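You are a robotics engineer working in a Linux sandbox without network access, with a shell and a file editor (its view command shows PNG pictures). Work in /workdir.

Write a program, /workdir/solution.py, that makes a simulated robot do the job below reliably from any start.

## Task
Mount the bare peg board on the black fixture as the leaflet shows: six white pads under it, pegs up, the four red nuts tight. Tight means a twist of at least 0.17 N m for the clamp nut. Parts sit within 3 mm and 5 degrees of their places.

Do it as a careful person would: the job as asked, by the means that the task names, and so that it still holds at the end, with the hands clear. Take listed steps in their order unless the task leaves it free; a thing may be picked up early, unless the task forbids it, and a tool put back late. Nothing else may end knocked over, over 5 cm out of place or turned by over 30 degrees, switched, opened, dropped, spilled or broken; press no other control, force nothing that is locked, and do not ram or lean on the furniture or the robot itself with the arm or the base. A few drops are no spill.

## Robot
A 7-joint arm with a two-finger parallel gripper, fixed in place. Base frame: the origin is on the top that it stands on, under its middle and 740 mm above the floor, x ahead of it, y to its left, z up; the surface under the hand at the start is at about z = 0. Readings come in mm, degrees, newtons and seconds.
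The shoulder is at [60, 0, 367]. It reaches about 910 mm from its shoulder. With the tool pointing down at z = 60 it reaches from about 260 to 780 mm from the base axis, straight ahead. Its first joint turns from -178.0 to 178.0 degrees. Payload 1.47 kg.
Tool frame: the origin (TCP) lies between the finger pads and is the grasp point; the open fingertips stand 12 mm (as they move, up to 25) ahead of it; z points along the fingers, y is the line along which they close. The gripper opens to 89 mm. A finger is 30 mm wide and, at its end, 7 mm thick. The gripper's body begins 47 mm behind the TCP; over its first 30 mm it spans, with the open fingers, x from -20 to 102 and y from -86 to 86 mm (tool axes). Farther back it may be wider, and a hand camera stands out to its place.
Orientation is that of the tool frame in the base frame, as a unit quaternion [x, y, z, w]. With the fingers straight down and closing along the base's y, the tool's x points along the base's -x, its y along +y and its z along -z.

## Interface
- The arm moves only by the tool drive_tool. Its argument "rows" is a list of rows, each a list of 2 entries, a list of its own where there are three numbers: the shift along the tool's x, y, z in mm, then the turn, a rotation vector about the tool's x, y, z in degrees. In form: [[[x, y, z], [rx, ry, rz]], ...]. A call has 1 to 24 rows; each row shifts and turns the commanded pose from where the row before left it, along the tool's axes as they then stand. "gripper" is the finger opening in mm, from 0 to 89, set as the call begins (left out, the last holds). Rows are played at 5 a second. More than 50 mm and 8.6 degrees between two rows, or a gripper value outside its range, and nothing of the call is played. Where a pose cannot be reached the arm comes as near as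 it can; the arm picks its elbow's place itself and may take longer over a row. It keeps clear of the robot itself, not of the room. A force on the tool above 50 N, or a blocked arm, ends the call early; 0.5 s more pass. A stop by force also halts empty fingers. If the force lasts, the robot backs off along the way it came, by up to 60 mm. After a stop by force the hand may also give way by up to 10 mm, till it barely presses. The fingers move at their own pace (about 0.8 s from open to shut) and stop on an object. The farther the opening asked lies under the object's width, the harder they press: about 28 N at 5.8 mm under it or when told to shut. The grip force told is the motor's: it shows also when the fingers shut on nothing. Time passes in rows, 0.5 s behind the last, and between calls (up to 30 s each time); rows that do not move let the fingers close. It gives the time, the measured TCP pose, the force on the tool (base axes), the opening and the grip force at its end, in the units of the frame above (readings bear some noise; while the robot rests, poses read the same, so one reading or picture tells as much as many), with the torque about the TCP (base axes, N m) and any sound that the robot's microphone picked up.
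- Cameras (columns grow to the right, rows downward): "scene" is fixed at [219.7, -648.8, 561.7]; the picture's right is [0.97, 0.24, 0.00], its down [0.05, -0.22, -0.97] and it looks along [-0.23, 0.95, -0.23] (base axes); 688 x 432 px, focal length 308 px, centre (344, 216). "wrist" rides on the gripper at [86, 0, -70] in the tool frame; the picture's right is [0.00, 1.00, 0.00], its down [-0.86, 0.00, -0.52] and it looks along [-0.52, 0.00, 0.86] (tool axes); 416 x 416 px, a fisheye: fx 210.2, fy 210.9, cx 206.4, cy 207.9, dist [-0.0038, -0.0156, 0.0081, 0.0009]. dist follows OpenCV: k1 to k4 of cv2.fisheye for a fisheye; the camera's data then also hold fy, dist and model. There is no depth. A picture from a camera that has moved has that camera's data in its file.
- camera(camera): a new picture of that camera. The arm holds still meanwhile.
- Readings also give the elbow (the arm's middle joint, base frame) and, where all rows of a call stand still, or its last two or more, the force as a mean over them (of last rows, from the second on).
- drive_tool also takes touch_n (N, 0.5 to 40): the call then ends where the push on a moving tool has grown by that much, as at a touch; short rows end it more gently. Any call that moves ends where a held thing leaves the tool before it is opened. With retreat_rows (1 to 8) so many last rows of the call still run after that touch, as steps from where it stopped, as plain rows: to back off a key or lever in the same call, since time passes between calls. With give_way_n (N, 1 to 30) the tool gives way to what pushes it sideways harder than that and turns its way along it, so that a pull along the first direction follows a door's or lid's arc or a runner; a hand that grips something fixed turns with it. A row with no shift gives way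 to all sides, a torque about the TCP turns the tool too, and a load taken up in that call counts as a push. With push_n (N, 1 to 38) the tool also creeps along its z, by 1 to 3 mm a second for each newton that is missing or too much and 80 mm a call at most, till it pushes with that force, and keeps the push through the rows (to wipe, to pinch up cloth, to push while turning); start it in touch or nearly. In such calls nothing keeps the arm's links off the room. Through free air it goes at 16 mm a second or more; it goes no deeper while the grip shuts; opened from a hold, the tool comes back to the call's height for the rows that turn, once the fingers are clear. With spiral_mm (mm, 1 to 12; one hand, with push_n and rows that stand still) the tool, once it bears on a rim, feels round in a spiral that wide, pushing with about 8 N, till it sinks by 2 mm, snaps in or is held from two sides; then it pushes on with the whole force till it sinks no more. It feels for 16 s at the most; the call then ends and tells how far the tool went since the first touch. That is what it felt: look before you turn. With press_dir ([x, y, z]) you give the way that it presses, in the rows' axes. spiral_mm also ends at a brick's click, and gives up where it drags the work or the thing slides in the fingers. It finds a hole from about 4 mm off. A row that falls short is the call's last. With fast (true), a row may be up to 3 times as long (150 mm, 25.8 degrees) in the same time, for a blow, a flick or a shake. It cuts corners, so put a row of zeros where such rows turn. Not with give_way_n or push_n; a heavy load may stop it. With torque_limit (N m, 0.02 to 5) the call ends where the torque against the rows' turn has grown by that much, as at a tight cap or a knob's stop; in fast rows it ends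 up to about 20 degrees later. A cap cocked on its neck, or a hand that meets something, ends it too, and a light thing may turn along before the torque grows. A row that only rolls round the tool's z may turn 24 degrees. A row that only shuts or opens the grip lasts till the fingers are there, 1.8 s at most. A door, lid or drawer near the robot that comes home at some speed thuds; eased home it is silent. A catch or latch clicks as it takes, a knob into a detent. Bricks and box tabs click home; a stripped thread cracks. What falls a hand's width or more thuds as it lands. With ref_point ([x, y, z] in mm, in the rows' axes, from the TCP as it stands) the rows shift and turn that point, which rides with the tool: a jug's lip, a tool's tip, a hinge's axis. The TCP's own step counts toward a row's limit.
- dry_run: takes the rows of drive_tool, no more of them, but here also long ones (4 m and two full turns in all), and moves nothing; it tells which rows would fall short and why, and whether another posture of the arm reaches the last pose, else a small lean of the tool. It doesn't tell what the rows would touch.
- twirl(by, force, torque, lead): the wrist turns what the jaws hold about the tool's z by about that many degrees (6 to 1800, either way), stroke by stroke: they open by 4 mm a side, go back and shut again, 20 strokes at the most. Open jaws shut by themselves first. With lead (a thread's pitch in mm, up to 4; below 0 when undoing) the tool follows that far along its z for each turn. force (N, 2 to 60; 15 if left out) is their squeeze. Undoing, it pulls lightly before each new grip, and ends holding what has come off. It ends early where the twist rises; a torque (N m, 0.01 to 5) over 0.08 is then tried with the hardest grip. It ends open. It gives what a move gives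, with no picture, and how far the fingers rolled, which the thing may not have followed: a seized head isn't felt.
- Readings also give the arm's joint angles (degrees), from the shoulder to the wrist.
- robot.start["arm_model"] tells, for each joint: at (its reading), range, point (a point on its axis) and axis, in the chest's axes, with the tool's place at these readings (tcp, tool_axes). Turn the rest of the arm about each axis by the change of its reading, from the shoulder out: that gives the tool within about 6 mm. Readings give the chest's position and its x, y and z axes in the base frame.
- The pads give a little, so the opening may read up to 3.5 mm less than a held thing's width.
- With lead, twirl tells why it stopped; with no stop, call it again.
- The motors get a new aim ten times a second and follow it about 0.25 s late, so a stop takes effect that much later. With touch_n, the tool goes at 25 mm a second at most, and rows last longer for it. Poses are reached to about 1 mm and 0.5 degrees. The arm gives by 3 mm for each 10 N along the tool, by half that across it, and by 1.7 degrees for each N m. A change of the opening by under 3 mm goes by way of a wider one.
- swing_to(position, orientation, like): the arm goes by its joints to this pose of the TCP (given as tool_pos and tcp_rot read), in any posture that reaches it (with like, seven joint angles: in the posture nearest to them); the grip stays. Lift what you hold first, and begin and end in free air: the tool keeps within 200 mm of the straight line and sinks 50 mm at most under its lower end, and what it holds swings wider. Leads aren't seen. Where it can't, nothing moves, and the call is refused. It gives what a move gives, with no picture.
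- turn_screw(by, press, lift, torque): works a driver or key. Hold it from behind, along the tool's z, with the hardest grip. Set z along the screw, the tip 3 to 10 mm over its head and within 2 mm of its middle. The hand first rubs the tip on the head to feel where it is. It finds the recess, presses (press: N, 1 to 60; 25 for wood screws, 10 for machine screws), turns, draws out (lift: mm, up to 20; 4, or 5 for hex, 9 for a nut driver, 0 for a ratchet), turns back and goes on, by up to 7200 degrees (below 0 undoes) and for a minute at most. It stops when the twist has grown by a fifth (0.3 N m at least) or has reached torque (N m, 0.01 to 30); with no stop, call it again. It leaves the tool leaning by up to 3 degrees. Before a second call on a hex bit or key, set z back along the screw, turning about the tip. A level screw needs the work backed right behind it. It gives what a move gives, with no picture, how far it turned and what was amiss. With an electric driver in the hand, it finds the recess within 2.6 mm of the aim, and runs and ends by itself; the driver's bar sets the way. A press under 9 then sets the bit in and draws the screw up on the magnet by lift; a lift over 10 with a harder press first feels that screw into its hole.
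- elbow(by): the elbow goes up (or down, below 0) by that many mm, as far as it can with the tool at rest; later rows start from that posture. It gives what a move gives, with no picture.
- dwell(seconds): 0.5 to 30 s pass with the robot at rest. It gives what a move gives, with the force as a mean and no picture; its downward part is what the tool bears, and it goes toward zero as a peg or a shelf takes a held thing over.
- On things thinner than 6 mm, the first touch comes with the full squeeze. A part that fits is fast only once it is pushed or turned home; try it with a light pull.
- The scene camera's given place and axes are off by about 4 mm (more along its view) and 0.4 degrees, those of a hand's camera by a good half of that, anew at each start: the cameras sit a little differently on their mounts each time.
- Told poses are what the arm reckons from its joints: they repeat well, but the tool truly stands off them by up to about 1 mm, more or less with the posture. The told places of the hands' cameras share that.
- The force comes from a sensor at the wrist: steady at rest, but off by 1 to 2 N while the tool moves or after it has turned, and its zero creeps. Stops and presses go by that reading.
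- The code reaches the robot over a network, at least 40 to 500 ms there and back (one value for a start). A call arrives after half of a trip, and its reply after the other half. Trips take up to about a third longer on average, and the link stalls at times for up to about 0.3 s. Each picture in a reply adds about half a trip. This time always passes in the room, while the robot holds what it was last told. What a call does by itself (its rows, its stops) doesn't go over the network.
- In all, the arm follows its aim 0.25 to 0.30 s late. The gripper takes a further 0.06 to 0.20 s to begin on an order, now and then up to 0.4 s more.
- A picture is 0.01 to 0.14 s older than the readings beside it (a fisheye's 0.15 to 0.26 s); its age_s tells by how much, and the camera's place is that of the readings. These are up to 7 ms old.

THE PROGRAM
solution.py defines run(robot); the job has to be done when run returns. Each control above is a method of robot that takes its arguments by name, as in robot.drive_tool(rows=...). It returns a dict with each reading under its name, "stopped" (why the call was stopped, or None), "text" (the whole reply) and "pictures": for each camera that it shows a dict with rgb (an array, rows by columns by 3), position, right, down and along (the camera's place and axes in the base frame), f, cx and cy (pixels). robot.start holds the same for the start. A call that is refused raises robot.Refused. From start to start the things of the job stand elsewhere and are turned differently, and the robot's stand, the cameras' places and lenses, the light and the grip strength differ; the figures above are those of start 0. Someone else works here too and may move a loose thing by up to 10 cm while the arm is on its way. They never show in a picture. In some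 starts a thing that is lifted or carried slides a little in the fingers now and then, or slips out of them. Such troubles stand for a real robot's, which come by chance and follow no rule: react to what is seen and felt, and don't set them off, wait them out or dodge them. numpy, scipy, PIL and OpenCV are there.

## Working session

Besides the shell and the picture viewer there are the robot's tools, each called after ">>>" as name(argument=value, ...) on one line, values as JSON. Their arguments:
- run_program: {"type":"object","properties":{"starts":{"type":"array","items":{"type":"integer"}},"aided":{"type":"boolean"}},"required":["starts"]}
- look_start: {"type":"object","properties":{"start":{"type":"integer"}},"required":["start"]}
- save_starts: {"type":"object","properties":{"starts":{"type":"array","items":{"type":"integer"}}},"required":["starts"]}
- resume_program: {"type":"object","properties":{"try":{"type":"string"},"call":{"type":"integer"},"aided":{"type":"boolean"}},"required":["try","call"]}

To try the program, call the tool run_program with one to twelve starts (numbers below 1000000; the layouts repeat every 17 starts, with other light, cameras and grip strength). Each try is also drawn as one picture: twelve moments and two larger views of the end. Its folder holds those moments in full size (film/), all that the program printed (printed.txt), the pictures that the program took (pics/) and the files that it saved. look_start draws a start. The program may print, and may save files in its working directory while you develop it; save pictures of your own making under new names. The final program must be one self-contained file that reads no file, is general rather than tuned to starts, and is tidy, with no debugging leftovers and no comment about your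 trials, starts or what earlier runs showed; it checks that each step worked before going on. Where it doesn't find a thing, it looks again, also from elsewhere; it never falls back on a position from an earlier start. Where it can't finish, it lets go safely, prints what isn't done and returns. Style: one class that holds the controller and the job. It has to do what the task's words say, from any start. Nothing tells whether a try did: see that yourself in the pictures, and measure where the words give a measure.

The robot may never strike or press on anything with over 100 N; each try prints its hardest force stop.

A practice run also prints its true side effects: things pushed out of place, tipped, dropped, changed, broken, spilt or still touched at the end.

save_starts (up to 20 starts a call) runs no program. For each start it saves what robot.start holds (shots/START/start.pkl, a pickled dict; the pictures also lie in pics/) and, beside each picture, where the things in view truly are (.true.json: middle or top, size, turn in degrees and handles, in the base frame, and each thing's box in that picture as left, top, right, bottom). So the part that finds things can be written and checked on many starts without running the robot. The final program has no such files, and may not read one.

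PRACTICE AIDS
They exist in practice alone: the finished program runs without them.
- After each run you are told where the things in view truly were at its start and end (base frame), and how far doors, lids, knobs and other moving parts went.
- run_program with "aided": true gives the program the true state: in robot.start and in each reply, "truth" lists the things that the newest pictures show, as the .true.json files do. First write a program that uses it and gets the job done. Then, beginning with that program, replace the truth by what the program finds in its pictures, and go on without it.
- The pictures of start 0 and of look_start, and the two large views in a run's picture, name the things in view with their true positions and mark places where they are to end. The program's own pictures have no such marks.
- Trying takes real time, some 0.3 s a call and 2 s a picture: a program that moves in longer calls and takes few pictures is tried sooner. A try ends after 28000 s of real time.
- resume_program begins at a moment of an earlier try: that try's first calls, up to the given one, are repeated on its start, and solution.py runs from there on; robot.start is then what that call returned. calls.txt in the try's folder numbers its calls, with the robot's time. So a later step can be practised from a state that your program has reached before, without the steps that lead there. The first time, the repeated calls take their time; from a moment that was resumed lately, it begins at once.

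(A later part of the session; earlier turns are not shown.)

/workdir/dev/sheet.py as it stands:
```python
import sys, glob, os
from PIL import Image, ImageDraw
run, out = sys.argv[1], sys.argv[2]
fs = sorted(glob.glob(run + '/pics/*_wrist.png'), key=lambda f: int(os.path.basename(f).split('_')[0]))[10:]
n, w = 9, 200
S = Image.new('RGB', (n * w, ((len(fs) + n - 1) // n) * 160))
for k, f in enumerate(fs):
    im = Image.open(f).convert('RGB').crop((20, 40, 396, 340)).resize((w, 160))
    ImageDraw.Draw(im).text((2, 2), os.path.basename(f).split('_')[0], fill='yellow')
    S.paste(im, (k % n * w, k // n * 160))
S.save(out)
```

>>> run_program(starts=[68,69,70,71,72,73,74,75,76,77,94,111], aided=false)

```text
start 68: the program ran to its end; ended at 1139 s after 419 calls; force stops 0; side effects: none; picture: runs/034_start68/film.png
truly, at the start (base frame, mm): spacer pad middle [263.0, 390.0, 7.0], turned 59.0 degrees; spacer pad middle [311.0, 146.0, 7.0], turned 0.0 degrees; spacer pad middle [381.0, 102.0, 7.0], turned 65.0 degrees; spacer pad middle [155.0, 313.0, 7.0], turned -146.0 degrees; spacer pad middle [191.0, 151.0, 7.0], turned 157.0 degrees; spacer pad middle [226.0, 315.0, 7.0], turned -106.0 degrees; bare peg board middle [735.0, 240.0, 47.0], turned 0.0 degrees; clamp nut middle [324.0, 279.0, 8.0], turned -112.0 degrees; clamp nut middle [471.0, 10.0, 8.0], turned 145.0 degrees; clamp nut middle [622.0, 183.0, 8.0], turned 1.0 degrees; clamp nut middle [575.0, 46.0, 8.0], turned 15.0 degrees; four-stud bridge middle [70.0, 285.0, 12.0], turned 0.0 degrees; three-stud bridge middle [15.0, 270.0, 12.0], turned 0.0 degrees; fixture leaflet middle [564.0, 505.0, 133.0], turned 4.0 degrees; black resistor block middle [15.0, 375.0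, 12.0], turned 0.0 degrees
truly, at the end (base frame, mm): spacer pad middle [376.0, 184.0, 19.0], turned 0.0 degrees; spacer pad middle [488.0, 239.0, 19.0], turned 0.0 degrees; spacer pad middle [432.0, 239.0, 19.0], turned 61.0 degrees; spacer pad middle [544.0, 183.0, 19.0], turned -180.0 degrees; spacer pad middle [376.0, 296.0, 19.0], turned 120.0 degrees; spacer pad middle [544.0, 296.0, 19.0], turned -120.0 degrees; bare peg board middle [460.0, 240.0, 26.0], turned 0.0 degrees; clamp nut middle [544.0, 184.0, 34.0], turned -13.0 degrees; clamp nut middle [544.0, 296.0, 34.0], turned -95.0 degrees; clamp nut middle [376.0, 184.0, 34.0], turned 95.0 degrees; clamp nut middle [376.0, 296.0, 34.0], turned 142.0 degrees; fixture leaflet middle [564.0, 505.0, 133.0], turned 4.0 degrees; brown led block middle [70.0, 165.0, 13.0], turned 0.0 degrees
The board is mounted and its four nuts are tight.

start 69: the program ran to its end; ended at 1095 s after 388 calls; force stops 0; side effects: none; picture: runs/034_start69/film.png
truly, at the start (base frame, mm): spacer pad middle [488.0, 79.0, 7.0], turned 105.0 degrees; spacer pad middle [196.0, 276.0, 7.0], turned -71.0 degrees; spacer pad middle [278.0, 329.0, 7.0], turned -128.0 degrees; spacer pad middle [496.0, 147.0, 7.0], turned -152.0 degrees; spacer pad middle [363.0, 36.0, 7.0], turned -34.0 degrees; spacer pad middle [347.0, 359.0, 7.0], turned -143.0 degrees; bare peg board middle [785.0, 290.0, 47.0], turned 0.0 degrees; clamp nut middle [587.0, 390.0, 8.0], turned -67.0 degrees; clamp nut middle [323.0, 272.0, 8.0], turned -130.0 degrees; clamp nut middle [666.0, 330.0, 8.0], turned 141.0 degrees; clamp nut middle [649.0, 216.0, 8.0], turned 151.0 degrees
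truly, at the end (base frame, mm): spacer pad middle [538.0, 289.0, 19.0], turned 120.0 degrees; spacer pad middle [594.0, 233.0, 19.0], turned -119.0 degrees; spacer pad middle [426.0, 233.0, 19.0], turned 180.0 degrees; spacer pad middle [482.0, 290.0, 19.0], turned -120.0 degrees; spacer pad middle [426.0, 345.0, 19.0], turned -1.0 degrees; spacer pad middle [594.0, 345.0, 19.0], turned -118.0 degrees; bare peg board middle [510.0, 289.0, 26.0], turned 0.0 degrees; clamp nut middle [594.0, 234.0, 34.0], turned -4.0 degrees; clamp nut middle [594.0, 346.0, 34.0], turned -65.0 degrees; clamp nut middle [426.0, 234.0, 34.0], turned -138.0 degrees; clamp nut middle [426.0, 346.0, 34.0], turned -111.0 degrees; fixture leaflet middle [579.0, 561.0, 133.0], turned 4.0 degrees; four-stud bridge middle [120.0, 335.0, 12.0], turned 0.0 degrees; brown led block middle [120.0, 215.0, 13.0], turned 0.0 degrees
The board is mounted and its four nuts are tight.

start 70: the program ran to its end; ended at 1089 s after 384 calls; force stops 0; side effects: none; picture: runs/034_start70/film.png
truly, at the start (base frame, mm): spacer pad middle [286.0, 156.0, 7.0], turned -124.0 degrees; spacer pad middle [325.0, 61.0, 7.0], turned 0.0 degrees; spacer pad middle [275.0, 217.0, 7.0], turned 125.0 degrees; spacer pad middle [209.0, 322.0, 7.0], turned 37.0 degrees; spacer pad middle [500.0, 163.0, 7.0], turned 40.0 degrees; spacer pad middle [138.0, 460.0, 7.0], turned 32.0 degrees; bare peg board middle [685.0, 290.0, 47.0], turned 0.0 degrees; clamp nut middle [278.0, 372.0, 8.0], turned -175.0 degrees; clamp nut middle [90.0, 302.0, 8.0], turned -179.0 degrees; clamp nut middle [587.0, 251.0, 8.0], turned 50.0 degrees; clamp nut middle [577.0, 320.0, 8.0], turned 89.0 degrees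; brown led block middle [20.0, 215.0, 13.0], turned 0.0 degrees; fixture leaflet middle [465.0, 573.0, 133.0], turned 1.0 degrees; four-stud bridge middle [20.0, 335.0, 12.0], turned 0.0 degrees; three-stud bridge middle [-35.0, 215.0, 12.0], turned 0.0 degrees
truly, at the end (base frame, mm): spacer pad middle [438.0, 289.0, 19.0], turned -120.0 degrees; spacer pad middle [495.0, 346.0, 19.0], turned 0.0 degrees; spacer pad middle [495.0, 234.0, 19.0], turned 120.0 degrees; spacer pad middle [383.0, 290.0, 19.0], turned 0.0 degrees; spacer pad middle [326.0, 234.0, 19.0], turned 0.0 degrees; spacer pad middle [326.0, 346.0, 19.0], turned 0.0 degrees; bare peg board middle [410.0, 290.0, 26.0], turned 0.0 degrees; clamp nut middle [494.0, 234.0, 34.0], turned -49.0 degrees; clamp nut middle [326.0, 346.0, 34.0], turned -141.0 degrees; clamp nut middle [326.0, 234.0, 34.0], turned 142.0 degrees; clamp nut middle [494.0, 346.0, 34.0], turned -179.0 degrees; fixture leaflet middle [465.0, 573.0, 133.0], turned 1.0 degrees; four-stud bridge middle [20.0, 335.0, 12.0], turned 0.0 degrees; brown led block middle [20.0, 215.0, 13.0], turned 0.0 degrees
The board is mounted and its four nuts are tight.

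start 71: the program ran to its end; ended at 1028 s after 401 calls; force stops 0; side effects: none; picture: runs/034_start71/film.png
truly, at the start (base frame, mm): spacer pad middle [245.0, 177.0, 7.0], turned 24.0 degrees; spacer pad middle [253.0, 422.0, 7.0], turned -4.0 degrees; spacer pad middle [424.0, 140.0, 7.0], turned 91.0 degrees; spacer pad middle [262.0, 274.0, 7.0], turned 40.0 degrees; spacer pad middle [123.0, 230.0, 7.0], turned -161.0 degrees; spacer pad middle [255.0, 365.0, 7.0], turned -158.0 degrees; bare peg board middle [685.0, 290.0, 47.0], turned 0.0 degrees; clamp nut middle [338.0, 174.0, 8.0], turned -78.0 degrees; clamp nut middle [544.0, 278.0, 8.0], turned 126.0 degrees; clamp nut middle [185.0, 222.0, 8.0], turned 117.0 degrees; clamp nut middle [604.0, 314.0, 8.0], turned -112.0 degrees; four-stud bridge middle [20.0, 335.0, 12.0], turned 0.0 degrees; black resistor block middle [-35.0, 425.0, 12.0], turned 0.0 degrees; three-stud bridge middle [-35.0, 320.0, 12.0], turned 0.0 degrees; brown led block middle [20.0, 215.0, 13.0], turned 0.0 degrees; fixture leaflet middle [550.0, 540.0, 133.0], turned -1.0 degrees
truly, at the end (base frame, mm): spacer pad middle [382.0, 290.0, 19.0], turned 0.0 degrees; spacer pad middle [494.0, 346.0, 19.0], turned -60.0 degrees; spacer pad middle [438.0, 290.0, 19.0], turned 120.0 degrees; spacer pad middle [326.0, 234.0, 19.0], turned 60.0 degrees; spacer pad middle [494.0, 234.0, 19.0], turned 180.0 degrees; spacer pad middle [326.0, 346.0, 19.0], turned -120.0 degrees; bare peg board middle [410.0, 290.0, 26.0], turned 0.0 degrees; clamp nut middle [326.0, 234.0, 34.0], turned -49.0 degrees; clamp nut middle [326.0, 346.0, 34.0], turned -134.0 degrees; clamp nut middle [494.0, 346.0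, 34.0], turned -171.0 degrees; clamp nut middle [494.0, 234.0, 34.0], turned -2.0 degrees; fixture leaflet middle [550.0, 540.0, 133.0], turned -1.0 degrees; four-stud bridge middle [20.0, 335.0, 12.0], turned 0.0 degrees; brown led block middle [20.0, 215.0, 13.0], turned 0.0 degrees
The board is mounted and its four nuts are tight.

start 72: the program ran to its end; ended at 1058 s after 411 calls; force stops 0; side effects: none; picture: runs/034_start72/film.png
truly, at the start (base frame, mm): spacer pad middle [142.0, -170.0, 7.0], turned -48.0 degrees; spacer pad middle [77.0, -292.0, 7.0], turned -158.0 degrees; spacer pad middle [55.0, -195.0, 7.0], turned 85.0 degrees; spacer pad middle [361.0, -316.0, 7.0], turned -166.0 degrees; spacer pad middle [364.0, -496.0, 7.0], turned -110.0 degrees; spacer pad middle [363.0, -120.0, 7.0], turned -167.0 degrees; bare peg board middle [240.0, -685.0, 47.0], turned -90.0 degrees; clamp nut middle [319.0, -202.0, 8.0], turned -19.0 degrees; clamp nut middle [232.0, -193.0, 8.0], turned 159.0 degrees; clamp nut middle [375.0, -173.0, 8.0], turned -96.0 degrees; clamp nut middle [56.0, -459.0, 8.0], turned 43.0 degrees; fixture leaflet middle [525.0, -440.0, 133.0], turned -90.0 degrees
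truly, at the end (base frame, mm): spacer pad middle [184.0, -494.0, 19.0], turned -30.0 degrees; spacer pad middle [240.0, -382.0, 19.0], turned -150.0 degrees; spacer pad middle [296.0, -326.0, 19.0], turned 90.0 degrees; spacer pad middle [184.0, -326.0, 19.0], turned -30.0 degrees; spacer pad middle [297.0, -494.0, 19.0], turned 30.0 degrees; spacer pad middle [241.0, -438.0, 19.0], turned 150.0 degrees; bare peg board middle [240.0, -409.0, 26.0], turned -90.0 degrees; clamp nut middle [184.0, -494.0, 34.0], turned 26.0 degrees; clamp nut middle [184.0, -326.0, 34.0], turned -140.0 degrees; clamp nut middle [296.0, -326.0, 34.0], turned 2.0 degrees; clamp nut middle [296.0, -494.0, 34.0], turned 163.0 degrees; fixture leaflet middle [525.0, -440.0, 133.0], turned -90.0 degrees; four-stud bridge middle [285.0, -20.0, 12.0], turned -90.0 degrees; brown led block middle [165.0, -20.0, 13.0], turned -90.0 degrees
The board is mounted and its four nuts are tight.

start 73: the program ran to its end; ended at 1118 s after 369 calls; force stops 0; side effects: none; picture: runs/034_start73/film.png
truly, at the start (base frame, mm): spacer pad middle [346.0, 168.0, 7.0], turned 129.0 degrees; spacer pad middle [242.0, 143.0, 7.0], turned 32.0 degrees; spacer pad middle [166.0, 247.0, 7.0], turned 129.0 degrees; spacer pad middle [239.0, 376.0, 7.0], turned 77.0 degrees; spacer pad middle [481.0, 112.0, 7.0], turned -27.0 degrees; spacer pad middle [240.0, 226.0, 7.0], turned -126.0 degrees; bare peg board middle [685.0, 290.0, 47.0], turned 0.0 degrees; clamp nut middle [308.0, 419.0, 8.0], turned -129.0 degrees; clamp nut middle [610.0, 431.0, 8.0], turned 11.0 degrees; clamp nut middle [425.0, 398.0, 8.0], turned -29.0 degrees; clamp nut middle [571.0, 309.0, 8.0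], turned -24.0 degrees
truly, at the end (base frame, mm): spacer pad middle [326.0, 346.0, 19.0], turned 60.0 degrees; spacer pad middle [326.0, 234.0, 19.0], turned 1.0 degrees; spacer pad middle [494.0, 234.0, 19.0], turned 119.0 degrees; spacer pad middle [382.0, 290.0, 19.0], turned 60.0 degrees; spacer pad middle [438.0, 290.0, 19.0], turned 1.0 degrees; spacer pad middle [494.0, 346.0, 19.0], turned -120.0 degrees; bare peg board middle [409.0, 290.0, 26.0], turned 0.0 degrees; clamp nut middle [326.0, 346.0, 34.0], turned -25.0 degrees; clamp nut middle [326.0, 234.0, 34.0], turned 105.0 degrees; clamp nut middle [494.0, 234.0, 34.0], turned -17.0 degrees; clamp nut middle [494.0, 346.0, 34.0], turned 74.0 degrees; fixture leaflet middle [386.0, 571.0, 133.0], turned 0.0 degrees; four-stud bridge middle [20.0, 335.0, 12.0], turned 0.0 degrees; brown led block middle [20.0, 215.0, 13.0], turned 0.0 degrees
The board is mounted and its four nuts are tight.

start 74: the program ran to its end; ended at 1046 s after 429 calls; force stops 0; side effects: none; picture: runs/034_start74/film.png
truly, at the start (base frame, mm): spacer pad middle [259.0, -140.0, 7.0], turned 152.0 degrees; spacer pad middle [354.0, 74.0, 7.0], turned 173.0 degrees; spacer pad middle [228.0, 136.0, 7.0], turned -49.0 degrees; spacer pad middle [323.0, -188.0, 7.0], turned -16.0 degrees; spacer pad middle [370.0, -9.0, 7.0], turned 18.0 degrees; spacer pad middle [266.0, 13.0, 7.0], turned -47.0 degrees; bare peg board middle [654.0, -315.0, 47.0], turned -45.0 degrees; clamp nut middle [520.0, -9.0, 8.0], turned 13.0 degrees; clamp nut middle [608.0, -76.0, 8.0], turned 123.0 degrees; clamp nut middle [560.0, -222.0, 8.0], turned 69.0 degrees; clamp nut middle [371.0, -254.0, 8.0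], turned 55.0 degrees; fixture leaflet middle [675.0, 69.0, 133.0], turned -45.0 degrees; four-stud bridge middle [216.0, 187.0, 12.0], turned -45.0 degrees; brown led block middle [131.0, 103.0, 13.0], turned -45.0 degrees
truly, at the end (base frame, mm): spacer pad middle [360.0, -100.0, 19.0], turned -164.0 degrees; spacer pad middle [440.0, -100.0, 19.0], turned 135.0 degrees; spacer pad middle [480.0, -219.0, 19.0], turned -105.0 degrees; spacer pad middle [479.0, -140.0, 19.0], turned 75.0 degrees; spacer pad middle [440.0, -22.0, 19.0], turned 15.0 degrees; spacer pad middle [559.0, -140.0, 19.0], turned -45.0 degrees; bare peg board middle [460.0, -120.0, 26.0], turned -45.0 degrees; clamp nut middle [440.0, -21.0, 34.0], turned 75.0 degrees; clamp nut middle [559.0, -140.0, 34.0], turned -129.0 degrees; clamp nut middle [479.0, -219.0, 34.0], turned 170.0 degrees; clamp nut middle [361.0, -100.0, 34.0], turned 172.0 degrees; fixture leaflet middle [675.0, 69.0, 133.0], turned -45.0 degrees; four-stud bridge middle [216.0, 187.0, 12.0], turned -45.0 degrees; brown led block middle [131.0, 103.0, 13.0], turned -45.0 degrees
The board is mounted and its four nuts are tight.

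start 75: the program ran to its end; ended at 1104 s after 383 calls; force stops 0; side effects: none; picture: runs/034_start75/film.png
truly, at the start (base frame, mm): spacer pad middle [594.0, 68.0, 7.0], turned -170.0 degrees; spacer pad middle [340.0, 209.0, 7.0], turned 173.0 degrees; spacer pad middle [325.0, 338.0, 7.0], turned 90.0 degrees; spacer pad middle [415.0, 35.0, 7.0], turned -145.0 degrees; spacer pad middle [467.0, 358.0, 7.0], turned 161.0 degrees; spacer pad middle [325.0, 282.0, 7.0], turned 37.0 degrees; bare peg board middle [835.0, 240.0, 47.0], turned 0.0 degrees; clamp nut middle [723.0, 323.0, 8.0], turned 120.0 degrees; clamp nut middle [708.0, 202.0, 8.0], turned -50.0 degrees; clamp nut middle [690.0, 135.0, 8.0], turned -177.0 degrees; clamp nut middle [482.0, 96.0, 8.0], turned 50.0 degrees
truly, at the end (base frame, mm): spacer pad middle [588.0, 239.0, 19.0], turned -120.0 degrees; spacer pad middle [532.0, 240.0, 19.0], turned 180.0 degrees; spacer pad middle [476.0, 183.0, 19.0], turned 62.0 degrees; spacer pad middle [644.0, 295.0, 19.0], turned -119.0 degrees; spacer pad middle [644.0, 184.0, 19.0], turned -60.0 degrees; spacer pad middle [476.0, 296.0, 19.0], turned 0.0 degrees; bare peg board middle [559.0, 240.0, 26.0], turned 0.0 degrees; clamp nut middle [644.0, 184.0, 34.0], turned -164.0 degrees; clamp nut middle [476.0, 184.0, 34.0], turned 38.0 degrees; clamp nut middle [476.0, 296.0, 34.0], turned -27.0 degrees; clamp nut middle [644.0, 296.0, 34.0], turned 149.0 degrees; fixture leaflet middle [595.0, 520.0, 133.0], turned 2.0 degrees; four-stud bridge middle [170.0, 285.0, 12.0], turned 0.0 degrees; brown led block middle [170.0, 165.0, 13.0], turned 0.0 degrees
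The board is mounted and its four nuts are tight.

start 76: the program ran to its end; ended at 1016 s after 398 calls; force stops 0; side effects: none; picture: runs/034_start76/film.png
truly, at the start (base frame, mm): spacer pad middle [155.0, 466.0, 7.0], turned 108.0 degrees; spacer pad middle [384.0, 114.0, 7.0], turned -5.0 degrees; spacer pad middle [116.0, 393.0, 7.0], turned 48.0 degrees; spacer pad middle [93.0, 262.0, 7.0], turned -156.0 degrees; spacer pad middle [452.0, 166.0, 7.0], turned 48.0 degrees; spacer pad middle [468.0, 430.0, 7.0], turned -171.0 degrees; bare peg board middle [685.0, 290.0, 47.0], turned 0.0 degrees; clamp nut middle [621.0, 360.0, 8.0], turned 4.0 degrees; clamp nut middle [522.0, 400.0, 8.0], turned 132.0 degrees; clamp nut middle [174.0, 393.0, 8.0], turned 127.0 degrees; clamp nut middle [384.0, 173.0, 8.0], turned 93.0 degrees
truly, at the end (base frame, mm): spacer pad middle [326.0, 234.0, 19.0], turned 0.0 degrees; spacer pad middle [438.0, 290.0, 19.0], turned 0.0 degrees; spacer pad middle [326.0, 346.0, 19.0], turned -60.0 degrees; spacer pad middle [494.0, 234.0, 19.0], turned 119.0 degrees; spacer pad middle [382.0, 290.0, 19.0], turned 0.0 degrees; spacer pad middle [494.0, 346.0, 19.0], turned -121.0 degrees; bare peg board middle [409.0, 290.0, 26.0], turned 0.0 degrees; clamp nut middle [494.0, 234.0, 34.0], turned 22.0 degrees; clamp nut middle [326.0, 234.0, 34.0], turned 178.0 degrees; clamp nut middle [494.0, 346.0, 34.0], turned 173.0 degrees; clamp nut middle [326.0, 346.0, 34.0], turned 130.0 degrees; fixture leaflet middle [440.0, 575.0, 133.0], turned 0.0 degrees; four-stud bridge middle [20.0, 335.0, 12.0], turned 0.0 degrees; brown led block middle [20.0, 215.0, 13.0], turned 0.0 degrees
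The board is mounted and its four nuts are tight.

start 77: the program ran to its end; ended at 1121 s after 438 calls; force stops 0; side effects: none; picture: runs/034_start77/film.png
truly, at the start (base frame, mm): spacer pad middle [247.0, 400.0, 7.0], turned -52.0 degrees; spacer pad middle [185.0, 39.0, 7.0], turned -77.0 degrees; spacer pad middle [296.0, 151.0, 7.0], turned 114.0 degrees; spacer pad middle [481.0, 126.0, 7.0], turned 10.0 degrees; spacer pad middle [74.0, 253.0, 7.0], turned 149.0 degrees; spacer pad middle [393.0, 160.0, 7.0], turned -48.0 degrees; bare peg board middle [685.0, 290.0, 47.0], turned 0.0 degrees; clamp nut middle [190.0, 252.0, 8.0], turned 31.0 degrees; clamp nut middle [459.0, 391.0, 8.0], turned 171.0 degrees; clamp nut middle [273.0, 318.0, 8.0], turned -123.0 degrees; clamp nut middle [489.0, 441.0, 8.0], turned -80.0 degrees; fixture leaflet middle [440.0, 575.0, 133.0], turned 0.0 degrees; four-stud bridge middle [20.0, 335.0, 12.0], turned 0.0 degrees; brown led block middle [20.0, 215.0, 13.0], turned 0.0 degrees
truly, at the end (base frame, mm): spacer pad middle [326.0, 234.0, 19.0], turned -60.0 degrees; spacer pad middle [326.0, 346.0, 19.0], turned -59.0 degrees; spacer pad middle [494.0, 346.0, 19.0], turned 119.0 degrees; spacer pad middle [438.0, 290.0, 19.0], turned 1.0 degrees; spacer pad middle [494.0, 234.0, 19.0], turned 120.0 degrees; spacer pad middle [382.0, 290.0, 19.0], turned -60.0 degrees; bare peg board middle [410.0, 291.0, 26.0], turned 0.0 degrees; clamp nut middle [494.0, 346.0, 34.0], turned 97.0 degrees; clamp nut middle [494.0, 234.0, 34.0], turned -155.0 degrees; clamp nut middle [326.0, 346.0, 34.0], turned 15.0 degrees; clamp nut middle [326.0, 234.0, 34.0], turned 70.0 degrees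; fixture leaflet middle [440.0, 575.0, 133.0], turned 0.0 degrees; four-stud bridge middle [20.0, 335.0, 12.0], turned 0.0 degrees; brown led block middle [20.0, 215.0, 13.0], turned 0.0 degrees
The board is mounted and its four nuts are tight.

start 94: the program ran to its end; ended at 1268 s after 465 calls; force stops 0; side effects: none; picture: runs/034_start94/film.png
truly, at the start (base frame, mm): spacer pad middle [247.0, 400.0, 7.0], turned -52.0 degrees; spacer pad middle [185.0, 39.0, 7.0], turned -77.0 degrees; spacer pad middle [296.0, 151.0, 7.0], turned 114.0 degrees; spacer pad middle [481.0, 126.0, 7.0], turned 10.0 degrees; spacer pad middle [74.0, 253.0, 7.0], turned 149.0 degrees; spacer pad middle [393.0, 160.0, 7.0], turned -48.0 degrees; bare peg board middle [685.0, 290.0, 47.0], turned 0.0 degrees; clamp nut middle [190.0, 252.0, 8.0], turned 31.0 degrees; clamp nut middle [459.0, 391.0, 8.0], turned 171.0 degrees; clamp nut middle [273.0, 318.0, 8.0], turned -123.0 degrees; clamp nut middle [489.0, 441.0, 8.0], turned -80.0 degrees
truly, at the end (base frame, mm): spacer pad middle [326.0, 234.0, 19.0], turned -60.0 degrees; spacer pad middle [326.0, 346.0, 19.0], turned -60.0 degrees; spacer pad middle [494.0, 346.0, 19.0], turned 120.0 degrees; spacer pad middle [438.0, 290.0, 19.0], turned 0.0 degrees; spacer pad middle [494.0, 234.0, 19.0], turned 60.0 degrees; spacer pad middle [382.0, 290.0, 19.0], turned -60.0 degrees; bare peg board middle [409.0, 291.0, 26.0], turned 0.0 degrees; clamp nut middle [494.0, 346.0, 34.0], turned 98.0 degrees; clamp nut middle [494.0, 234.0, 34.0], turned -153.0 degrees; clamp nut middle [326.0, 346.0, 34.0], turned 12.0 degrees; clamp nut middle [326.0, 234.0, 34.0], turned 1.0 degrees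; fixture leaflet middle [440.0, 575.0, 133.0], turned 0.0 degrees; four-stud bridge middle [20.0, 335.0, 12.0], turned 0.0 degrees; brown led block middle [20.0, 215.0, 13.0], turned 0.0 degrees
The board is mounted and its four nuts are tight.

start 111: the program ran to its end; ended at 1121 s after 456 calls; force stops 0; side effects: none; picture: runs/034_start111/film.png
truly, at the start (base frame, mm): spacer pad middle [247.0, 400.0, 7.0], turned -52.0 degrees; spacer pad middle [185.0, 39.0, 7.0], turned -77.0 degrees; spacer pad middle [296.0, 151.0, 7.0], turned 114.0 degrees; spacer pad middle [481.0, 126.0, 7.0], turned 10.0 degrees; spacer pad middle [74.0, 253.0, 7.0], turned 149.0 degrees; spacer pad middle [393.0, 160.0, 7.0], turned -48.0 degrees; bare peg board middle [685.0, 290.0, 47.0], turned 0.0 degrees; clamp nut middle [190.0, 252.0, 8.0], turned 31.0 degrees; clamp nut middle [459.0, 391.0, 8.0], turned 171.0 degrees; clamp nut middle [273.0, 318.0, 8.0], turned -123.0 degrees; clamp nut middle [489.0, 441.0, 8.0], turned -80.0 degrees; fixture leaflet middle [440.0, 575.0, 133.0], turned 0.0 degrees; four-stud bridge middle [20.0, 335.0, 12.0], turned 0.0 degrees; brown led block middle [20.0, 215.0, 13.0], turned 0.0 degrees; three-stud bridge middle [-35.0, 320.0, 12.0], turned 0.0 degrees; black resistor block middle [-35.0, 425.0, 12.0], turned 0.0 degrees
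truly, at the end (base frame, mm): spacer pad middle [326.0, 234.0, 19.0], turned -60.0 degrees; spacer pad middle [494.0, 234.0, 19.0], turned -60.0 degrees; spacer pad middle [383.0, 290.0, 19.0], turned 120.0 degrees; spacer pad middle [438.0, 290.0, 19.0], turned 0.0 degrees; spacer pad middle [326.0, 346.0, 19.0], turned 120.0 degrees; spacer pad middle [494.0, 346.0, 19.0], turned -60.0 degrees; bare peg board middle [410.0, 290.0, 26.0], turned 0.0 degrees; clamp nut middle [494.0, 346.0, 34.0], turned 96.0 degrees; clamp nut middle [494.0, 234.0, 34.0], turned -137.0 degrees; clamp nut middle [326.0, 346.0, 34.0], turned 7.0 degrees; clamp nut middle [326.0, 234.0, 34.0], turned 75.0 degrees; fixture leaflet middle [440.0, 575.0, 133.0], turned 0.0 degrees; four-stud bridge middle [20.0, 335.0, 12.0], turned 0.0 degrees; brown led block middle [20.0, 215.0, 13.0], turned 0.0 degrees
The board is mounted and its four nuts are tight.
```

```bash
cd /workdir; cmp solution.py dev/prog.py && cmp solution.py runs/034_start68/solution.py && echo same; ls runs | tail -14; for d in runs/034_start*; do echo $d $(ls $d/pics/*.png | wc -l) pics; done
```

```text
same
033_start67
033_start7150
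034_start111
034_start68
034_start69
034_start70
034_start71
034_start72
034_start73
034_start74
034_start75
034_start76
034_start77
034_start94
runs/034_start111 52 pics
runs/034_start68 48 pics
runs/034_start69 43 pics
runs/034_start70 42 pics
runs/034_start71 45 pics
runs/034_start72 46 pics
runs/034_start73 40 pics
runs/034_start74 48 pics
runs/034_start75 42 pics
runs/034_start76 46 pics
runs/034_start77 49 pics
runs/034_start94 54 pics
```

>>> run_program(starts=[78,79,80,81,82,83,84,95,98,99], aided=false)

```text
start 78: the program ran to its end; ended at 1086 s after 399 calls; force stops 0; side effects: none; picture: runs/035_start78/film.png
truly, at the start (base frame, mm): spacer pad middle [577.0, 134.0, 7.0], turned 127.0 degrees; spacer pad middle [516.0, 103.0, 7.0], turned -177.0 degrees; spacer pad middle [345.0, 253.0, 7.0], turned -96.0 degrees; spacer pad middle [351.0, 343.0, 7.0], turned 30.0 degrees; spacer pad middle [514.0, 369.0, 7.0], turned 134.0 degrees; spacer pad middle [296.0, 431.0, 7.0], turned 141.0 degrees; bare peg board middle [835.0, 240.0, 47.0], turned 0.0 degrees; clamp nut middle [692.0, 326.0, 8.0], turned 18.0 degrees; clamp nut middle [793.0, 360.0, 8.0], turned 55.0 degrees; clamp nut middle [726.0, 156.0, 8.0], turned -171.0 degrees; clamp nut middle [411.0, 325.0, 8.0], turned -67.0 degrees
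truly, at the end (base frame, mm): spacer pad middle [644.0, 183.0, 19.0], turned 59.0 degrees; spacer pad middle [532.0, 240.0, 19.0], turned -180.0 degrees; spacer pad middle [645.0, 296.0, 19.0], turned -120.0 degrees; spacer pad middle [476.0, 184.0, 19.0], turned 0.0 degrees; spacer pad middle [588.0, 239.0, 19.0], turned 120.0 degrees; spacer pad middle [476.0, 296.0, 19.0], turned 60.0 degrees; bare peg board middle [559.0, 239.0, 26.0], turned 0.0 degrees; clamp nut middle [476.0, 296.0, 34.0], turned 122.0 degrees; clamp nut middle [644.0, 184.0, 34.0], turned 118.0 degrees; clamp nut middle [644.0, 296.0, 34.0], turned -75.0 degrees; clamp nut middle [476.0, 184.0, 34.0], turned 19.0 degrees; fixture leaflet middle [590.0, 524.0, 133.0], turned 0.0 degrees; four-stud bridge middle [170.0, 285.0, 12.0], turned 0.0 degrees; brown led block middle [170.0, 165.0, 13.0], turned 0.0 degrees
The board is mounted and its four nuts are tight.

start 79: the program ran to its end; ended at 1077 s after 387 calls; force stops 0; side effects: none; picture: runs/035_start79/film.png
truly, at the start (base frame, mm): spacer pad middle [285.0, 356.0, 7.0], turned -118.0 degrees; spacer pad middle [535.0, 110.0, 7.0], turned 161.0 degrees; spacer pad middle [632.0, 168.0, 7.0], turned 39.0 degrees; spacer pad middle [409.0, 89.0, 7.0], turned -147.0 degrees; spacer pad middle [369.0, 177.0, 7.0], turned -97.0 degrees; spacer pad middle [370.0, 270.0, 7.0], turned 105.0 degrees; bare peg board middle [785.0, 290.0, 47.0], turned 0.0 degrees; clamp nut middle [257.0, 297.0, 8.0], turned -40.0 degrees; clamp nut middle [675.0, 324.0, 8.0], turned -128.0 degrees; clamp nut middle [428.0, 421.0, 8.0], turned 88.0 degrees; clamp nut middle [513.0, 432.0, 8.0], turned 58.0 degrees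; four-stud bridge middle [120.0, 335.0, 12.0], turned 0.0 degrees; black resistor block middle [65.0, 425.0, 12.0], turned 0.0 degrees; fixture leaflet middle [540.0, 574.0, 133.0], turned 0.0 degrees; three-stud bridge middle [65.0, 320.0, 12.0], turned 0.0 degrees; brown led block middle [120.0, 215.0, 13.0], turned 0.0 degrees
truly, at the end (base frame, mm): spacer pad middle [426.0, 234.0, 19.0], turned -120.0 degrees; spacer pad middle [539.0, 290.0, 19.0], turned -180.0 degrees; spacer pad middle [426.0, 346.0, 19.0], turned 0.0 degrees; spacer pad middle [482.0, 290.0, 19.0], turned -120.0 degrees; spacer pad middle [594.0, 346.0, 19.0], turned -120.0 degrees; spacer pad middle [595.0, 234.0, 19.0], turned 60.0 degrees; bare peg board middle [510.0, 289.0, 26.0], turned 0.0 degrees; clamp nut middle [426.0, 346.0, 34.0], turned 24.0 degrees; clamp nut middle [426.0, 234.0, 34.0], turned -50.0 degrees; clamp nut middle [594.0, 346.0, 34.0], turned 154.0 degrees; clamp nut middle [594.0, 234.0, 34.0], turned 77.0 degrees; fixture leaflet middle [540.0, 574.0, 133.0], turned 0.0 degrees; four-stud bridge middle [120.0, 335.0, 12.0], turned 0.0 degrees; brown led block middle [120.0, 215.0, 13.0], turned 0.0 degrees
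The board is mounted and its four nuts are tight.

start 80: the program ran to its end; ended at 1053 s after 378 calls; force stops 0; side effects: none; picture: runs/035_start80/film.png
truly, at the start (base frame, mm): spacer pad middle [643.0, 113.0, 7.0], turned 146.0 degrees; spacer pad middle [383.0, -54.0, 7.0], turned 178.0 degrees; spacer pad middle [320.0, 85.0, 7.0], turned -145.0 degrees; spacer pad middle [302.0, 281.0, 7.0], turned 38.0 degrees; spacer pad middle [302.0, 341.0, 7.0], turned 68.0 degrees; spacer pad middle [464.0, 120.0, 7.0], turned 50.0 degrees; bare peg board middle [785.0, 240.0, 47.0], turned 0.0 degrees; clamp nut middle [466.0, 58.0, 8.0], turned -161.0 degrees; clamp nut middle [530.0, 350.0, 8.0], turned -28.0 degrees; clamp nut middle [371.0, 169.0, 8.0], turned 90.0 degrees; clamp nut middle [647.0, 233.0, 8.0], turned 56.0 degrees; four-stud bridge middle [120.0, 285.0, 12.0], turned 0.0 degrees; three-stud bridge middle [65.0, 270.0, 12.0], turned 0.0 degrees; black resistor block middle [65.0, 375.0, 12.0], turned 0.0 degrees; brown led block middle [120.0, 165.0, 13.0], turned 0.0 degrees; yellow lamp block middle [10.0, 275.0, 23.0], turned 0.0 degrees
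truly, at the end (base frame, mm): spacer pad middle [538.0, 240.0, 19.0], turned -180.0 degrees; spacer pad middle [426.0, 296.0, 19.0], turned -119.0 degrees; spacer pad middle [483.0, 239.0, 19.0], turned -120.0 degrees; spacer pad middle [594.0, 296.0, 19.0], turned 0.0 degrees; spacer pad middle [426.0, 184.0, 19.0], turned 61.0 degrees; spacer pad middle [594.0, 184.0, 19.0], turned 0.0 degrees; bare peg board middle [510.0, 240.0, 26.0], turned 0.0 degrees; clamp nut middle [594.0, 296.0, 34.0], turned -66.0 degrees; clamp nut middle [594.0, 184.0, 34.0], turned 165.0 degrees; clamp nut middle [426.0, 184.0, 34.0], turned -159.0 degrees; clamp nut middle [426.0, 296.0, 34.0], turned 176.0 degrees; fixture leaflet middle [495.0, 495.0, 133.0], turned 0.0 degrees; brown led block middle [120.0, 165.0, 13.0], turned 0.0 degrees
The board is mounted and its four nuts are tight.

start 81: the program ran to its end; ended at 1091 s after 396 calls; force stops 0; side effects: none; picture: runs/035_start81/film.png
truly, at the start (base frame, mm): spacer pad middle [292.0, 125.0, 7.0], turned -20.0 degrees; spacer pad middle [237.0, 15.0, 7.0], turned 165.0 degrees; spacer pad middle [457.0, 273.0, 7.0], turned -83.0 degrees; spacer pad middle [335.0, 199.0, 7.0], turned -172.0 degrees; spacer pad middle [526.0, 154.0, 7.0], turned 28.0 degrees; spacer pad middle [444.0, -132.0, 7.0], turned 0.0 degrees; bare peg board middle [216.0, -195.0, 47.0], turned -135.0 degrees; clamp nut middle [357.0, -171.0, 8.0], turned -111.0 degrees; clamp nut middle [587.0, 133.0, 8.0], turned -116.0 degrees; clamp nut middle [252.0, -275.0, 8.0], turned 146.0 degrees; clamp nut middle [173.0, -274.0, 8.0], turned 105.0 degrees; brown led block middle [633.0, 329.0, 13.0], turned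 -135.0 degrees; four-stud bridge middle [718.0, 244.0, 12.0], turned -135.0 degrees
truly, at the end (base frame, mm): spacer pad middle [430.0, 20.0, 19.0], turned -15.0 degrees; spacer pad middle [510.0, 19.0, 19.0], turned 164.0 degrees; spacer pad middle [390.0, -99.0, 19.0], turned -135.0 degrees; spacer pad middle [391.0, -20.0, 19.0], turned 165.0 degrees; spacer pad middle [430.0, 99.0, 19.0], turned 45.0 degrees; spacer pad middle [311.0, -20.0, 19.0], turned -135.0 degrees; bare peg board middle [410.0, -1.0, 26.0], turned -135.0 degrees; clamp nut middle [430.0, 99.0, 34.0], turned 0.0 degrees; clamp nut middle [390.0, -99.0, 34.0], turned -64.0 degrees; clamp nut middle [311.0, -20.0, 34.0], turned -85.0 degrees; clamp nut middle [509.0, 20.0, 34.0], turned -33.0 degrees; fixture leaflet middle [598.0, -181.0, 133.0], turned -136.0 degrees; four-stud bridge middle [718.0, 244.0, 12.0], turned -135.0 degrees; brown led block middle [633.0, 329.0, 13.0], turned -135.0 degrees
The board is mounted and its four nuts are tight.

start 82: the program ran to its end; ended at 1248 s after 439 calls; force stops 0; side effects: none; picture: runs/035_start82/film.png
truly, at the start (base frame, mm): spacer pad middle [428.0, 147.0, 7.0], turned -152.0 degrees; spacer pad middle [329.0, 186.0, 7.0], turned 13.0 degrees; spacer pad middle [569.0, -9.0, 7.0], turned -50.0 degrees; spacer pad middle [388.0, -163.0, 7.0], turned -66.0 degrees; spacer pad middle [227.0, -60.0, 7.0], turned -172.0 degrees; spacer pad middle [311.0, -4.0, 7.0], turned 84.0 degrees; bare peg board middle [689.0, -279.0, 47.0], turned -45.0 degrees; clamp nut middle [525.0, 36.0, 8.0], turned 95.0 degrees; clamp nut middle [340.0, -111.0, 8.0], turned 75.0 degrees; clamp nut middle [778.0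, -178.0, 8.0], turned -179.0 degrees; clamp nut middle [348.0, -47.0, 8.0], turned 146.0 degrees; four-stud bridge middle [251.0, 223.0, 12.0], turned -45.0 degrees; fixture leaflet middle [710.0, 79.0, 133.0], turned -44.0 degrees; black resistor block middle [276.0, 325.0, 12.0], turned -45.0 degrees; three-stud bridge middle [202.0, 251.0, 12.0], turned -45.0 degrees; brown led block middle [166.0, 138.0, 13.0], turned -45.0 degrees
truly, at the end (base frame, mm): spacer pad middle [594.0, -104.0, 19.0], turned 135.0 degrees; spacer pad middle [396.0, -65.0, 19.0], turned -45.0 degrees; spacer pad middle [476.0, 14.0, 19.0], turned -44.0 degrees; spacer pad middle [475.0, -65.0, 19.0], turned -45.0 degrees; spacer pad middle [515.0, -184.0, 19.0], turned -165.0 degrees; spacer pad middle [515.0, -104.0, 19.0], turned 75.0 degrees; bare peg board middle [495.0, -84.0, 26.0], turned -45.0 degrees; clamp nut middle [515.0, -184.0, 34.0], turned -77.0 degrees; clamp nut middle [396.0, -65.0, 34.0], turned 147.0 degrees; clamp nut middle [475.0, 14.0, 34.0], turned -72.0 degrees; clamp nut middle [594.0, -105.0, 34.0], turned -107.0 degrees; fixture leaflet middle [710.0, 79.0, 133.0], turned -44.0 degrees; four-stud bridge middle [251.0, 223.0, 12.0], turned -45.0 degrees; brown led block middle [166.0, 138.0, 13.0], turned -45.0 degrees
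The board is mounted and its four nuts are tight.

start 83: the program ran to its end; ended at 1043 s after 381 calls; force stops 0; side effects: none; picture: runs/035_start83/film.png
truly, at the start (base frame, mm): spacer pad middle [479.0, 101.0, 7.0], turned -96.0 degrees; spacer pad middle [364.0, 279.0, 7.0], turned 97.0 degrees; spacer pad middle [381.0, -2.0, 7.0], turned -136.0 degrees; spacer pad middle [283.0, 260.0, 7.0], turned 61.0 degrees; spacer pad middle [380.0, 70.0, 7.0], turned -12.0 degrees; spacer pad middle [275.0, 393.0, 7.0], turned -101.0 degrees; bare peg board middle [785.0, 240.0, 47.0], turned 0.0 degrees; clamp nut middle [422.0, 135.0, 8.0], turned 90.0 degrees; clamp nut middle [280.0, 207.0, 8.0], turned -100.0 degrees; clamp nut middle [577.0, 361.0, 8.0], turned 126.0 degrees; clamp nut middle [554.0, 117.0, 8.0], turned -71.0 degrees; four-stud bridge middle [120.0, 285.0, 12.0], turned 0.0 degrees; three-stud bridge middle [65.0, 270.0, 12.0], turned 0.0 degrees; black resistor block middle [65.0, 375.0, 12.0], turned 0.0 degrees; yellow lamp block middle [10.0, 275.0, 23.0], turned 0.0 degrees; fixture leaflet middle [572.0, 499.0, 133.0], turned 1.0 degrees
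truly, at the end (base frame, mm): spacer pad middle [538.0, 240.0, 19.0], turned -60.0 degrees; spacer pad middle [426.0, 184.0, 19.0], turned 120.0 degrees; spacer pad middle [594.0, 296.0, 19.0], turned -120.0 degrees; spacer pad middle [426.0, 296.0, 19.0], turned 60.0 degrees; spacer pad middle [482.0, 240.0, 19.0], turned 0.0 degrees; spacer pad middle [594.0, 184.0, 19.0], turned -180.0 degrees; bare peg board middle [509.0, 240.0, 26.0], turned 0.0 degrees; clamp nut middle [594.0, 184.0, 34.0], turned 166.0 degrees; clamp nut middle [594.0, 296.0, 34.0], turned -33.0 degrees; clamp nut middle [426.0, 296.0, 34.0], turned -54.0 degrees; clamp nut middle [426.0, 184.0, 34.0], turned 41.0 degrees; fixture leaflet middle [572.0, 499.0, 133.0], turned 1.0 degrees; brown led block middle [120.0, 165.0, 13.0], turned 0.0 degrees
The board is mounted and its four nuts are tight.

start 84: the program ran to its end; ended at 1183 s after 480 calls; force stops 0; side effects: none; picture: runs/035_start84/film.png
truly, at the start (base frame, mm): spacer pad middle [275.0, 41.0, 7.0], turned 28.0 degrees; spacer pad middle [173.0, 83.0, 7.0], turned -54.0 degrees; spacer pad middle [203.0, 237.0, 7.0], turned -130.0 degrees; spacer pad middle [158.0, 518.0, 7.0], turned -103.0 degrees; spacer pad middle [401.0, 145.0, 7.0], turned 89.0 degrees; spacer pad middle [408.0, 413.0, 7.0], turned 48.0 degrees; bare peg board middle [685.0, 290.0, 47.0], turned 0.0 degrees; clamp nut middle [161.0, 350.0, 8.0], turned 145.0 degrees; clamp nut middle [288.0, 407.0, 8.0], turned -130.0 degrees; clamp nut middle [476.0, 164.0, 8.0], turned -50.0 degrees; clamp nut middle [211.0, 355.0, 8.0], turned -31.0 degrees; fixture leaflet middle [458.0, 567.0, 133.0], turned -1.0 degrees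; brown led block middle [20.0, 215.0, 13.0], turned 0.0 degrees; four-stud bridge middle [20.0, 335.0, 12.0], turned 0.0 degrees
truly, at the end (base frame, mm): spacer pad middle [326.0, 234.0, 19.0], turned 60.0 degrees; spacer pad middle [326.0, 346.0, 19.0], turned -60.0 degrees; spacer pad middle [382.0, 290.0, 19.0], turned -180.0 degrees; spacer pad middle [494.0, 234.0, 19.0], turned 120.0 degrees; spacer pad middle [438.0, 290.0, 19.0], turned 120.0 degrees; spacer pad middle [494.0, 346.0, 19.0], turned 120.0 degrees; bare peg board middle [409.0, 290.0, 26.0], turned 0.0 degrees; clamp nut middle [326.0, 346.0, 34.0], turned -162.0 degrees; clamp nut middle [494.0, 234.0, 34.0], turned -139.0 degrees; clamp nut middle [494.0, 346.0, 34.0], turned 60.0 degrees; clamp nut middle [326.0, 234.0, 34.0], turned 17.0 degrees; fixture leaflet middle [458.0, 567.0, 133.0], turned -1.0 degrees; four-stud bridge middle [20.0, 335.0, 12.0], turned 0.0 degrees; brown led block middle [20.0, 215.0, 13.0], turned 0.0 degrees
The board is mounted and its four nuts are tight.

start 95: the program ran to its end; ended at 1092 s after 414 calls; force stops 0; side effects: none; picture: runs/035_start95/film.png
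truly, at the start (base frame, mm): spacer pad middle [577.0, 134.0, 7.0], turned 127.0 degrees; spacer pad middle [516.0, 103.0, 7.0], turned -177.0 degrees; spacer pad middle [345.0, 253.0, 7.0], turned -96.0 degrees; spacer pad middle [351.0, 343.0, 7.0], turned 30.0 degrees; spacer pad middle [514.0, 369.0, 7.0], turned 134.0 degrees; spacer pad middle [296.0, 431.0, 7.0], turned 141.0 degrees; bare peg board middle [835.0, 240.0, 47.0], turned 0.0 degrees; clamp nut middle [692.0, 326.0, 8.0], turned 18.0 degrees; clamp nut middle [793.0, 360.0, 8.0], turned 55.0 degrees; clamp nut middle [726.0, 156.0, 8.0], turned -171.0 degrees; clamp nut middle [411.0, 325.0, 8.0], turned -67.0 degrees; black resistor block middle [115.0, 375.0, 12.0], turned 0.0 degrees; four-stud bridge middle [170.0, 285.0, 12.0], turned 0.0 degrees; three-stud bridge middle [115.0, 270.0, 12.0], turned 0.0 degrees; yellow lamp block middle [60.0, 275.0, 23.0], turned 0.0 degrees; brown led block middle [170.0, 165.0, 13.0], turned 0.0 degrees
truly, at the end (base frame, mm): spacer pad middle [644.0, 184.0, 19.0], turned 120.0 degrees; spacer pad middle [532.0, 240.0, 19.0], turned -180.0 degrees; spacer pad middle [644.0, 296.0, 19.0], turned -120.0 degrees; spacer pad middle [476.0, 184.0, 19.0], turned 0.0 degrees; spacer pad middle [589.0, 240.0, 19.0], turned 120.0 degrees; spacer pad middle [476.0, 296.0, 19.0], turned 60.0 degrees; bare peg board middle [560.0, 240.0, 26.0], turned 0.0 degrees; clamp nut middle [476.0, 296.0, 34.0], turned 112.0 degrees; clamp nut middle [644.0, 184.0, 34.0], turned 131.0 degrees; clamp nut middle [644.0, 296.0, 34.0], turned -72.0 degrees; clamp nut middle [476.0, 184.0, 34.0], turned 22.0 degrees; fixture leaflet middle [590.0, 524.0, 133.0], turned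 0.0 degrees; four-stud bridge middle [170.0, 285.0, 12.0], turned 0.0 degrees; brown led block middle [170.0, 165.0, 13.0], turned 0.0 degrees
The board is mounted and its four nuts are tight.

start 98: the program ran to its end; ended at 1095 s after 405 calls; force stops 0; side effects: none; picture: runs/035_start98/film.png
truly, at the start (base frame, mm): spacer pad middle [292.0, 125.0, 7.0], turned -20.0 degrees; spacer pad middle [237.0, 15.0, 7.0], turned 165.0 degrees; spacer pad middle [457.0, 273.0, 7.0], turned -83.0 degrees; spacer pad middle [335.0, 199.0, 7.0], turned -172.0 degrees; spacer pad middle [526.0, 154.0, 7.0], turned 28.0 degrees; spacer pad middle [444.0, -132.0, 7.0], turned 0.0 degrees; bare peg board middle [216.0, -194.0, 47.0], turned -135.0 degrees; clamp nut middle [357.0, -171.0, 8.0], turned -111.0 degrees; clamp nut middle [587.0, 133.0, 8.0], turned -116.0 degrees; clamp nut middle [252.0, -275.0, 8.0], turned 146.0 degrees; clamp nut middle [173.0, -274.0, 8.0], turned 105.0 degrees; brown led block middle [633.0, 329.0, 13.0], turned -135.0 degrees; fixture leaflet middle [598.0, -181.0, 133.0], turned -136.0 degrees; four-stud bridge middle [718.0, 244.0, 12.0], turned -135.0 degrees; three-stud bridge middle [672.0, 368.0, 12.0], turned -135.0 degrees; three-stud bridge middle [746.0, 293.0, 12.0], turned -135.0 degrees
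truly, at the end (base frame, mm): spacer pad middle [430.0, 19.0, 19.0], turned -16.0 degrees; spacer pad middle [509.0, 19.0, 19.0], turned 166.0 degrees; spacer pad middle [390.0, -99.0, 19.0], turned -135.0 degrees; spacer pad middle [390.0, -20.0, 19.0], turned 165.0 degrees; spacer pad middle [430.0, 99.0, 19.0], turned 44.0 degrees; spacer pad middle [311.0, -20.0, 19.0], turned -135.0 degrees; bare peg board middle [411.0, 0.0, 26.0], turned -135.0 degrees; clamp nut middle [430.0, 99.0, 34.0], turned 5.0 degrees; clamp nut middle [390.0, -99.0, 34.0], turned -65.0 degrees; clamp nut middle [311.0, -20.0, 34.0], turned -79.0 degrees; clamp nut middle [509.0, 20.0, 34.0], turned -27.0 degrees; fixture leaflet middle [598.0, -181.0, 133.0], turned -136.0 degrees; four-stud bridge middle [718.0, 244.0, 12.0], turned -135.0 degrees; brown led block middle [633.0, 329.0, 13.0], turned -135.0 degrees
The board is mounted and its four nuts are tight.

start 99: the program ran to its end; ended at 1115 s after 446 calls; force stops 0; side effects: none; picture: runs/035_start99/film.png
truly, at the start (base frame, mm): spacer pad middle [428.0, 147.0, 7.0], turned -152.0 degrees; spacer pad middle [329.0, 186.0, 7.0], turned 13.0 degrees; spacer pad middle [569.0, -9.0, 7.0], turned -50.0 degrees; spacer pad middle [388.0, -163.0, 7.0], turned -66.0 degrees; spacer pad middle [227.0, -60.0, 7.0], turned -172.0 degrees; spacer pad middle [311.0, -4.0, 7.0], turned 84.0 degrees; bare peg board middle [689.0, -279.0, 47.0], turned -45.0 degrees; clamp nut middle [525.0, 36.0, 8.0], turned 95.0 degrees; clamp nut middle [340.0, -111.0, 8.0], turned 75.0 degrees; clamp nut middle [778.0, -178.0, 8.0], turned -179.0 degrees; clamp nut middle [348.0, -47.0, 8.0], turned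 146.0 degrees; fixture leaflet middle [710.0, 79.0, 133.0], turned -44.0 degrees; four-stud bridge middle [251.0, 223.0, 12.0], turned -45.0 degrees; brown led block middle [166.0, 138.0, 13.0], turned -45.0 degrees; three-stud bridge middle [202.0, 251.0, 12.0], turned -45.0 degrees; black resistor block middle [276.0, 325.0, 12.0], turned -45.0 degrees
truly, at the end (base frame, mm): spacer pad middle [594.0, -104.0, 19.0], turned 135.0 degrees; spacer pad middle [396.0, -65.0, 19.0], turned -45.0 degrees; spacer pad middle [475.0, 15.0, 19.0], turned -45.0 degrees; spacer pad middle [475.0, -65.0, 19.0], turned -45.0 degrees; spacer pad middle [515.0, -184.0, 19.0], turned -165.0 degrees; spacer pad middle [515.0, -104.0, 19.0], turned 75.0 degrees; bare peg board middle [494.0, -84.0, 26.0], turned -45.0 degrees; clamp nut middle [515.0, -184.0, 34.0], turned -71.0 degrees; clamp nut middle [396.0, -65.0, 34.0], turned 152.0 degrees; clamp nut middle [475.0, 14.0, 34.0], turned -68.0 degrees; clamp nut middle [594.0, -105.0, 34.0], turned -118.0 degrees; fixture leaflet middle [710.0, 79.0, 133.0], turned -44.0 degrees; four-stud bridge middle [251.0, 223.0, 12.0], turned -45.0 degrees; brown led block middle [166.0, 138.0, 13.0], turned -45.0 degrees
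The board is mounted and its four nuts are tight.
```

```bash
cd /workdir; cmp solution.py runs/035_start84/solution.py && echo "installed file is the tested one"; grep -nE "open\(|pickle|truth|imwrite|\.save\(|print\(" solution.py; python dev/sheet.py runs/035_start84 dev/sheet84.png; python dev/sheet.py runs/034_start94 dev/sheet94.png
```

```text
installed file is the tested one
423:            print("The board is mounted and its four nuts are tight.")
425:            print(f"Not done: {', '.join(steps)} ({trouble}).")
```

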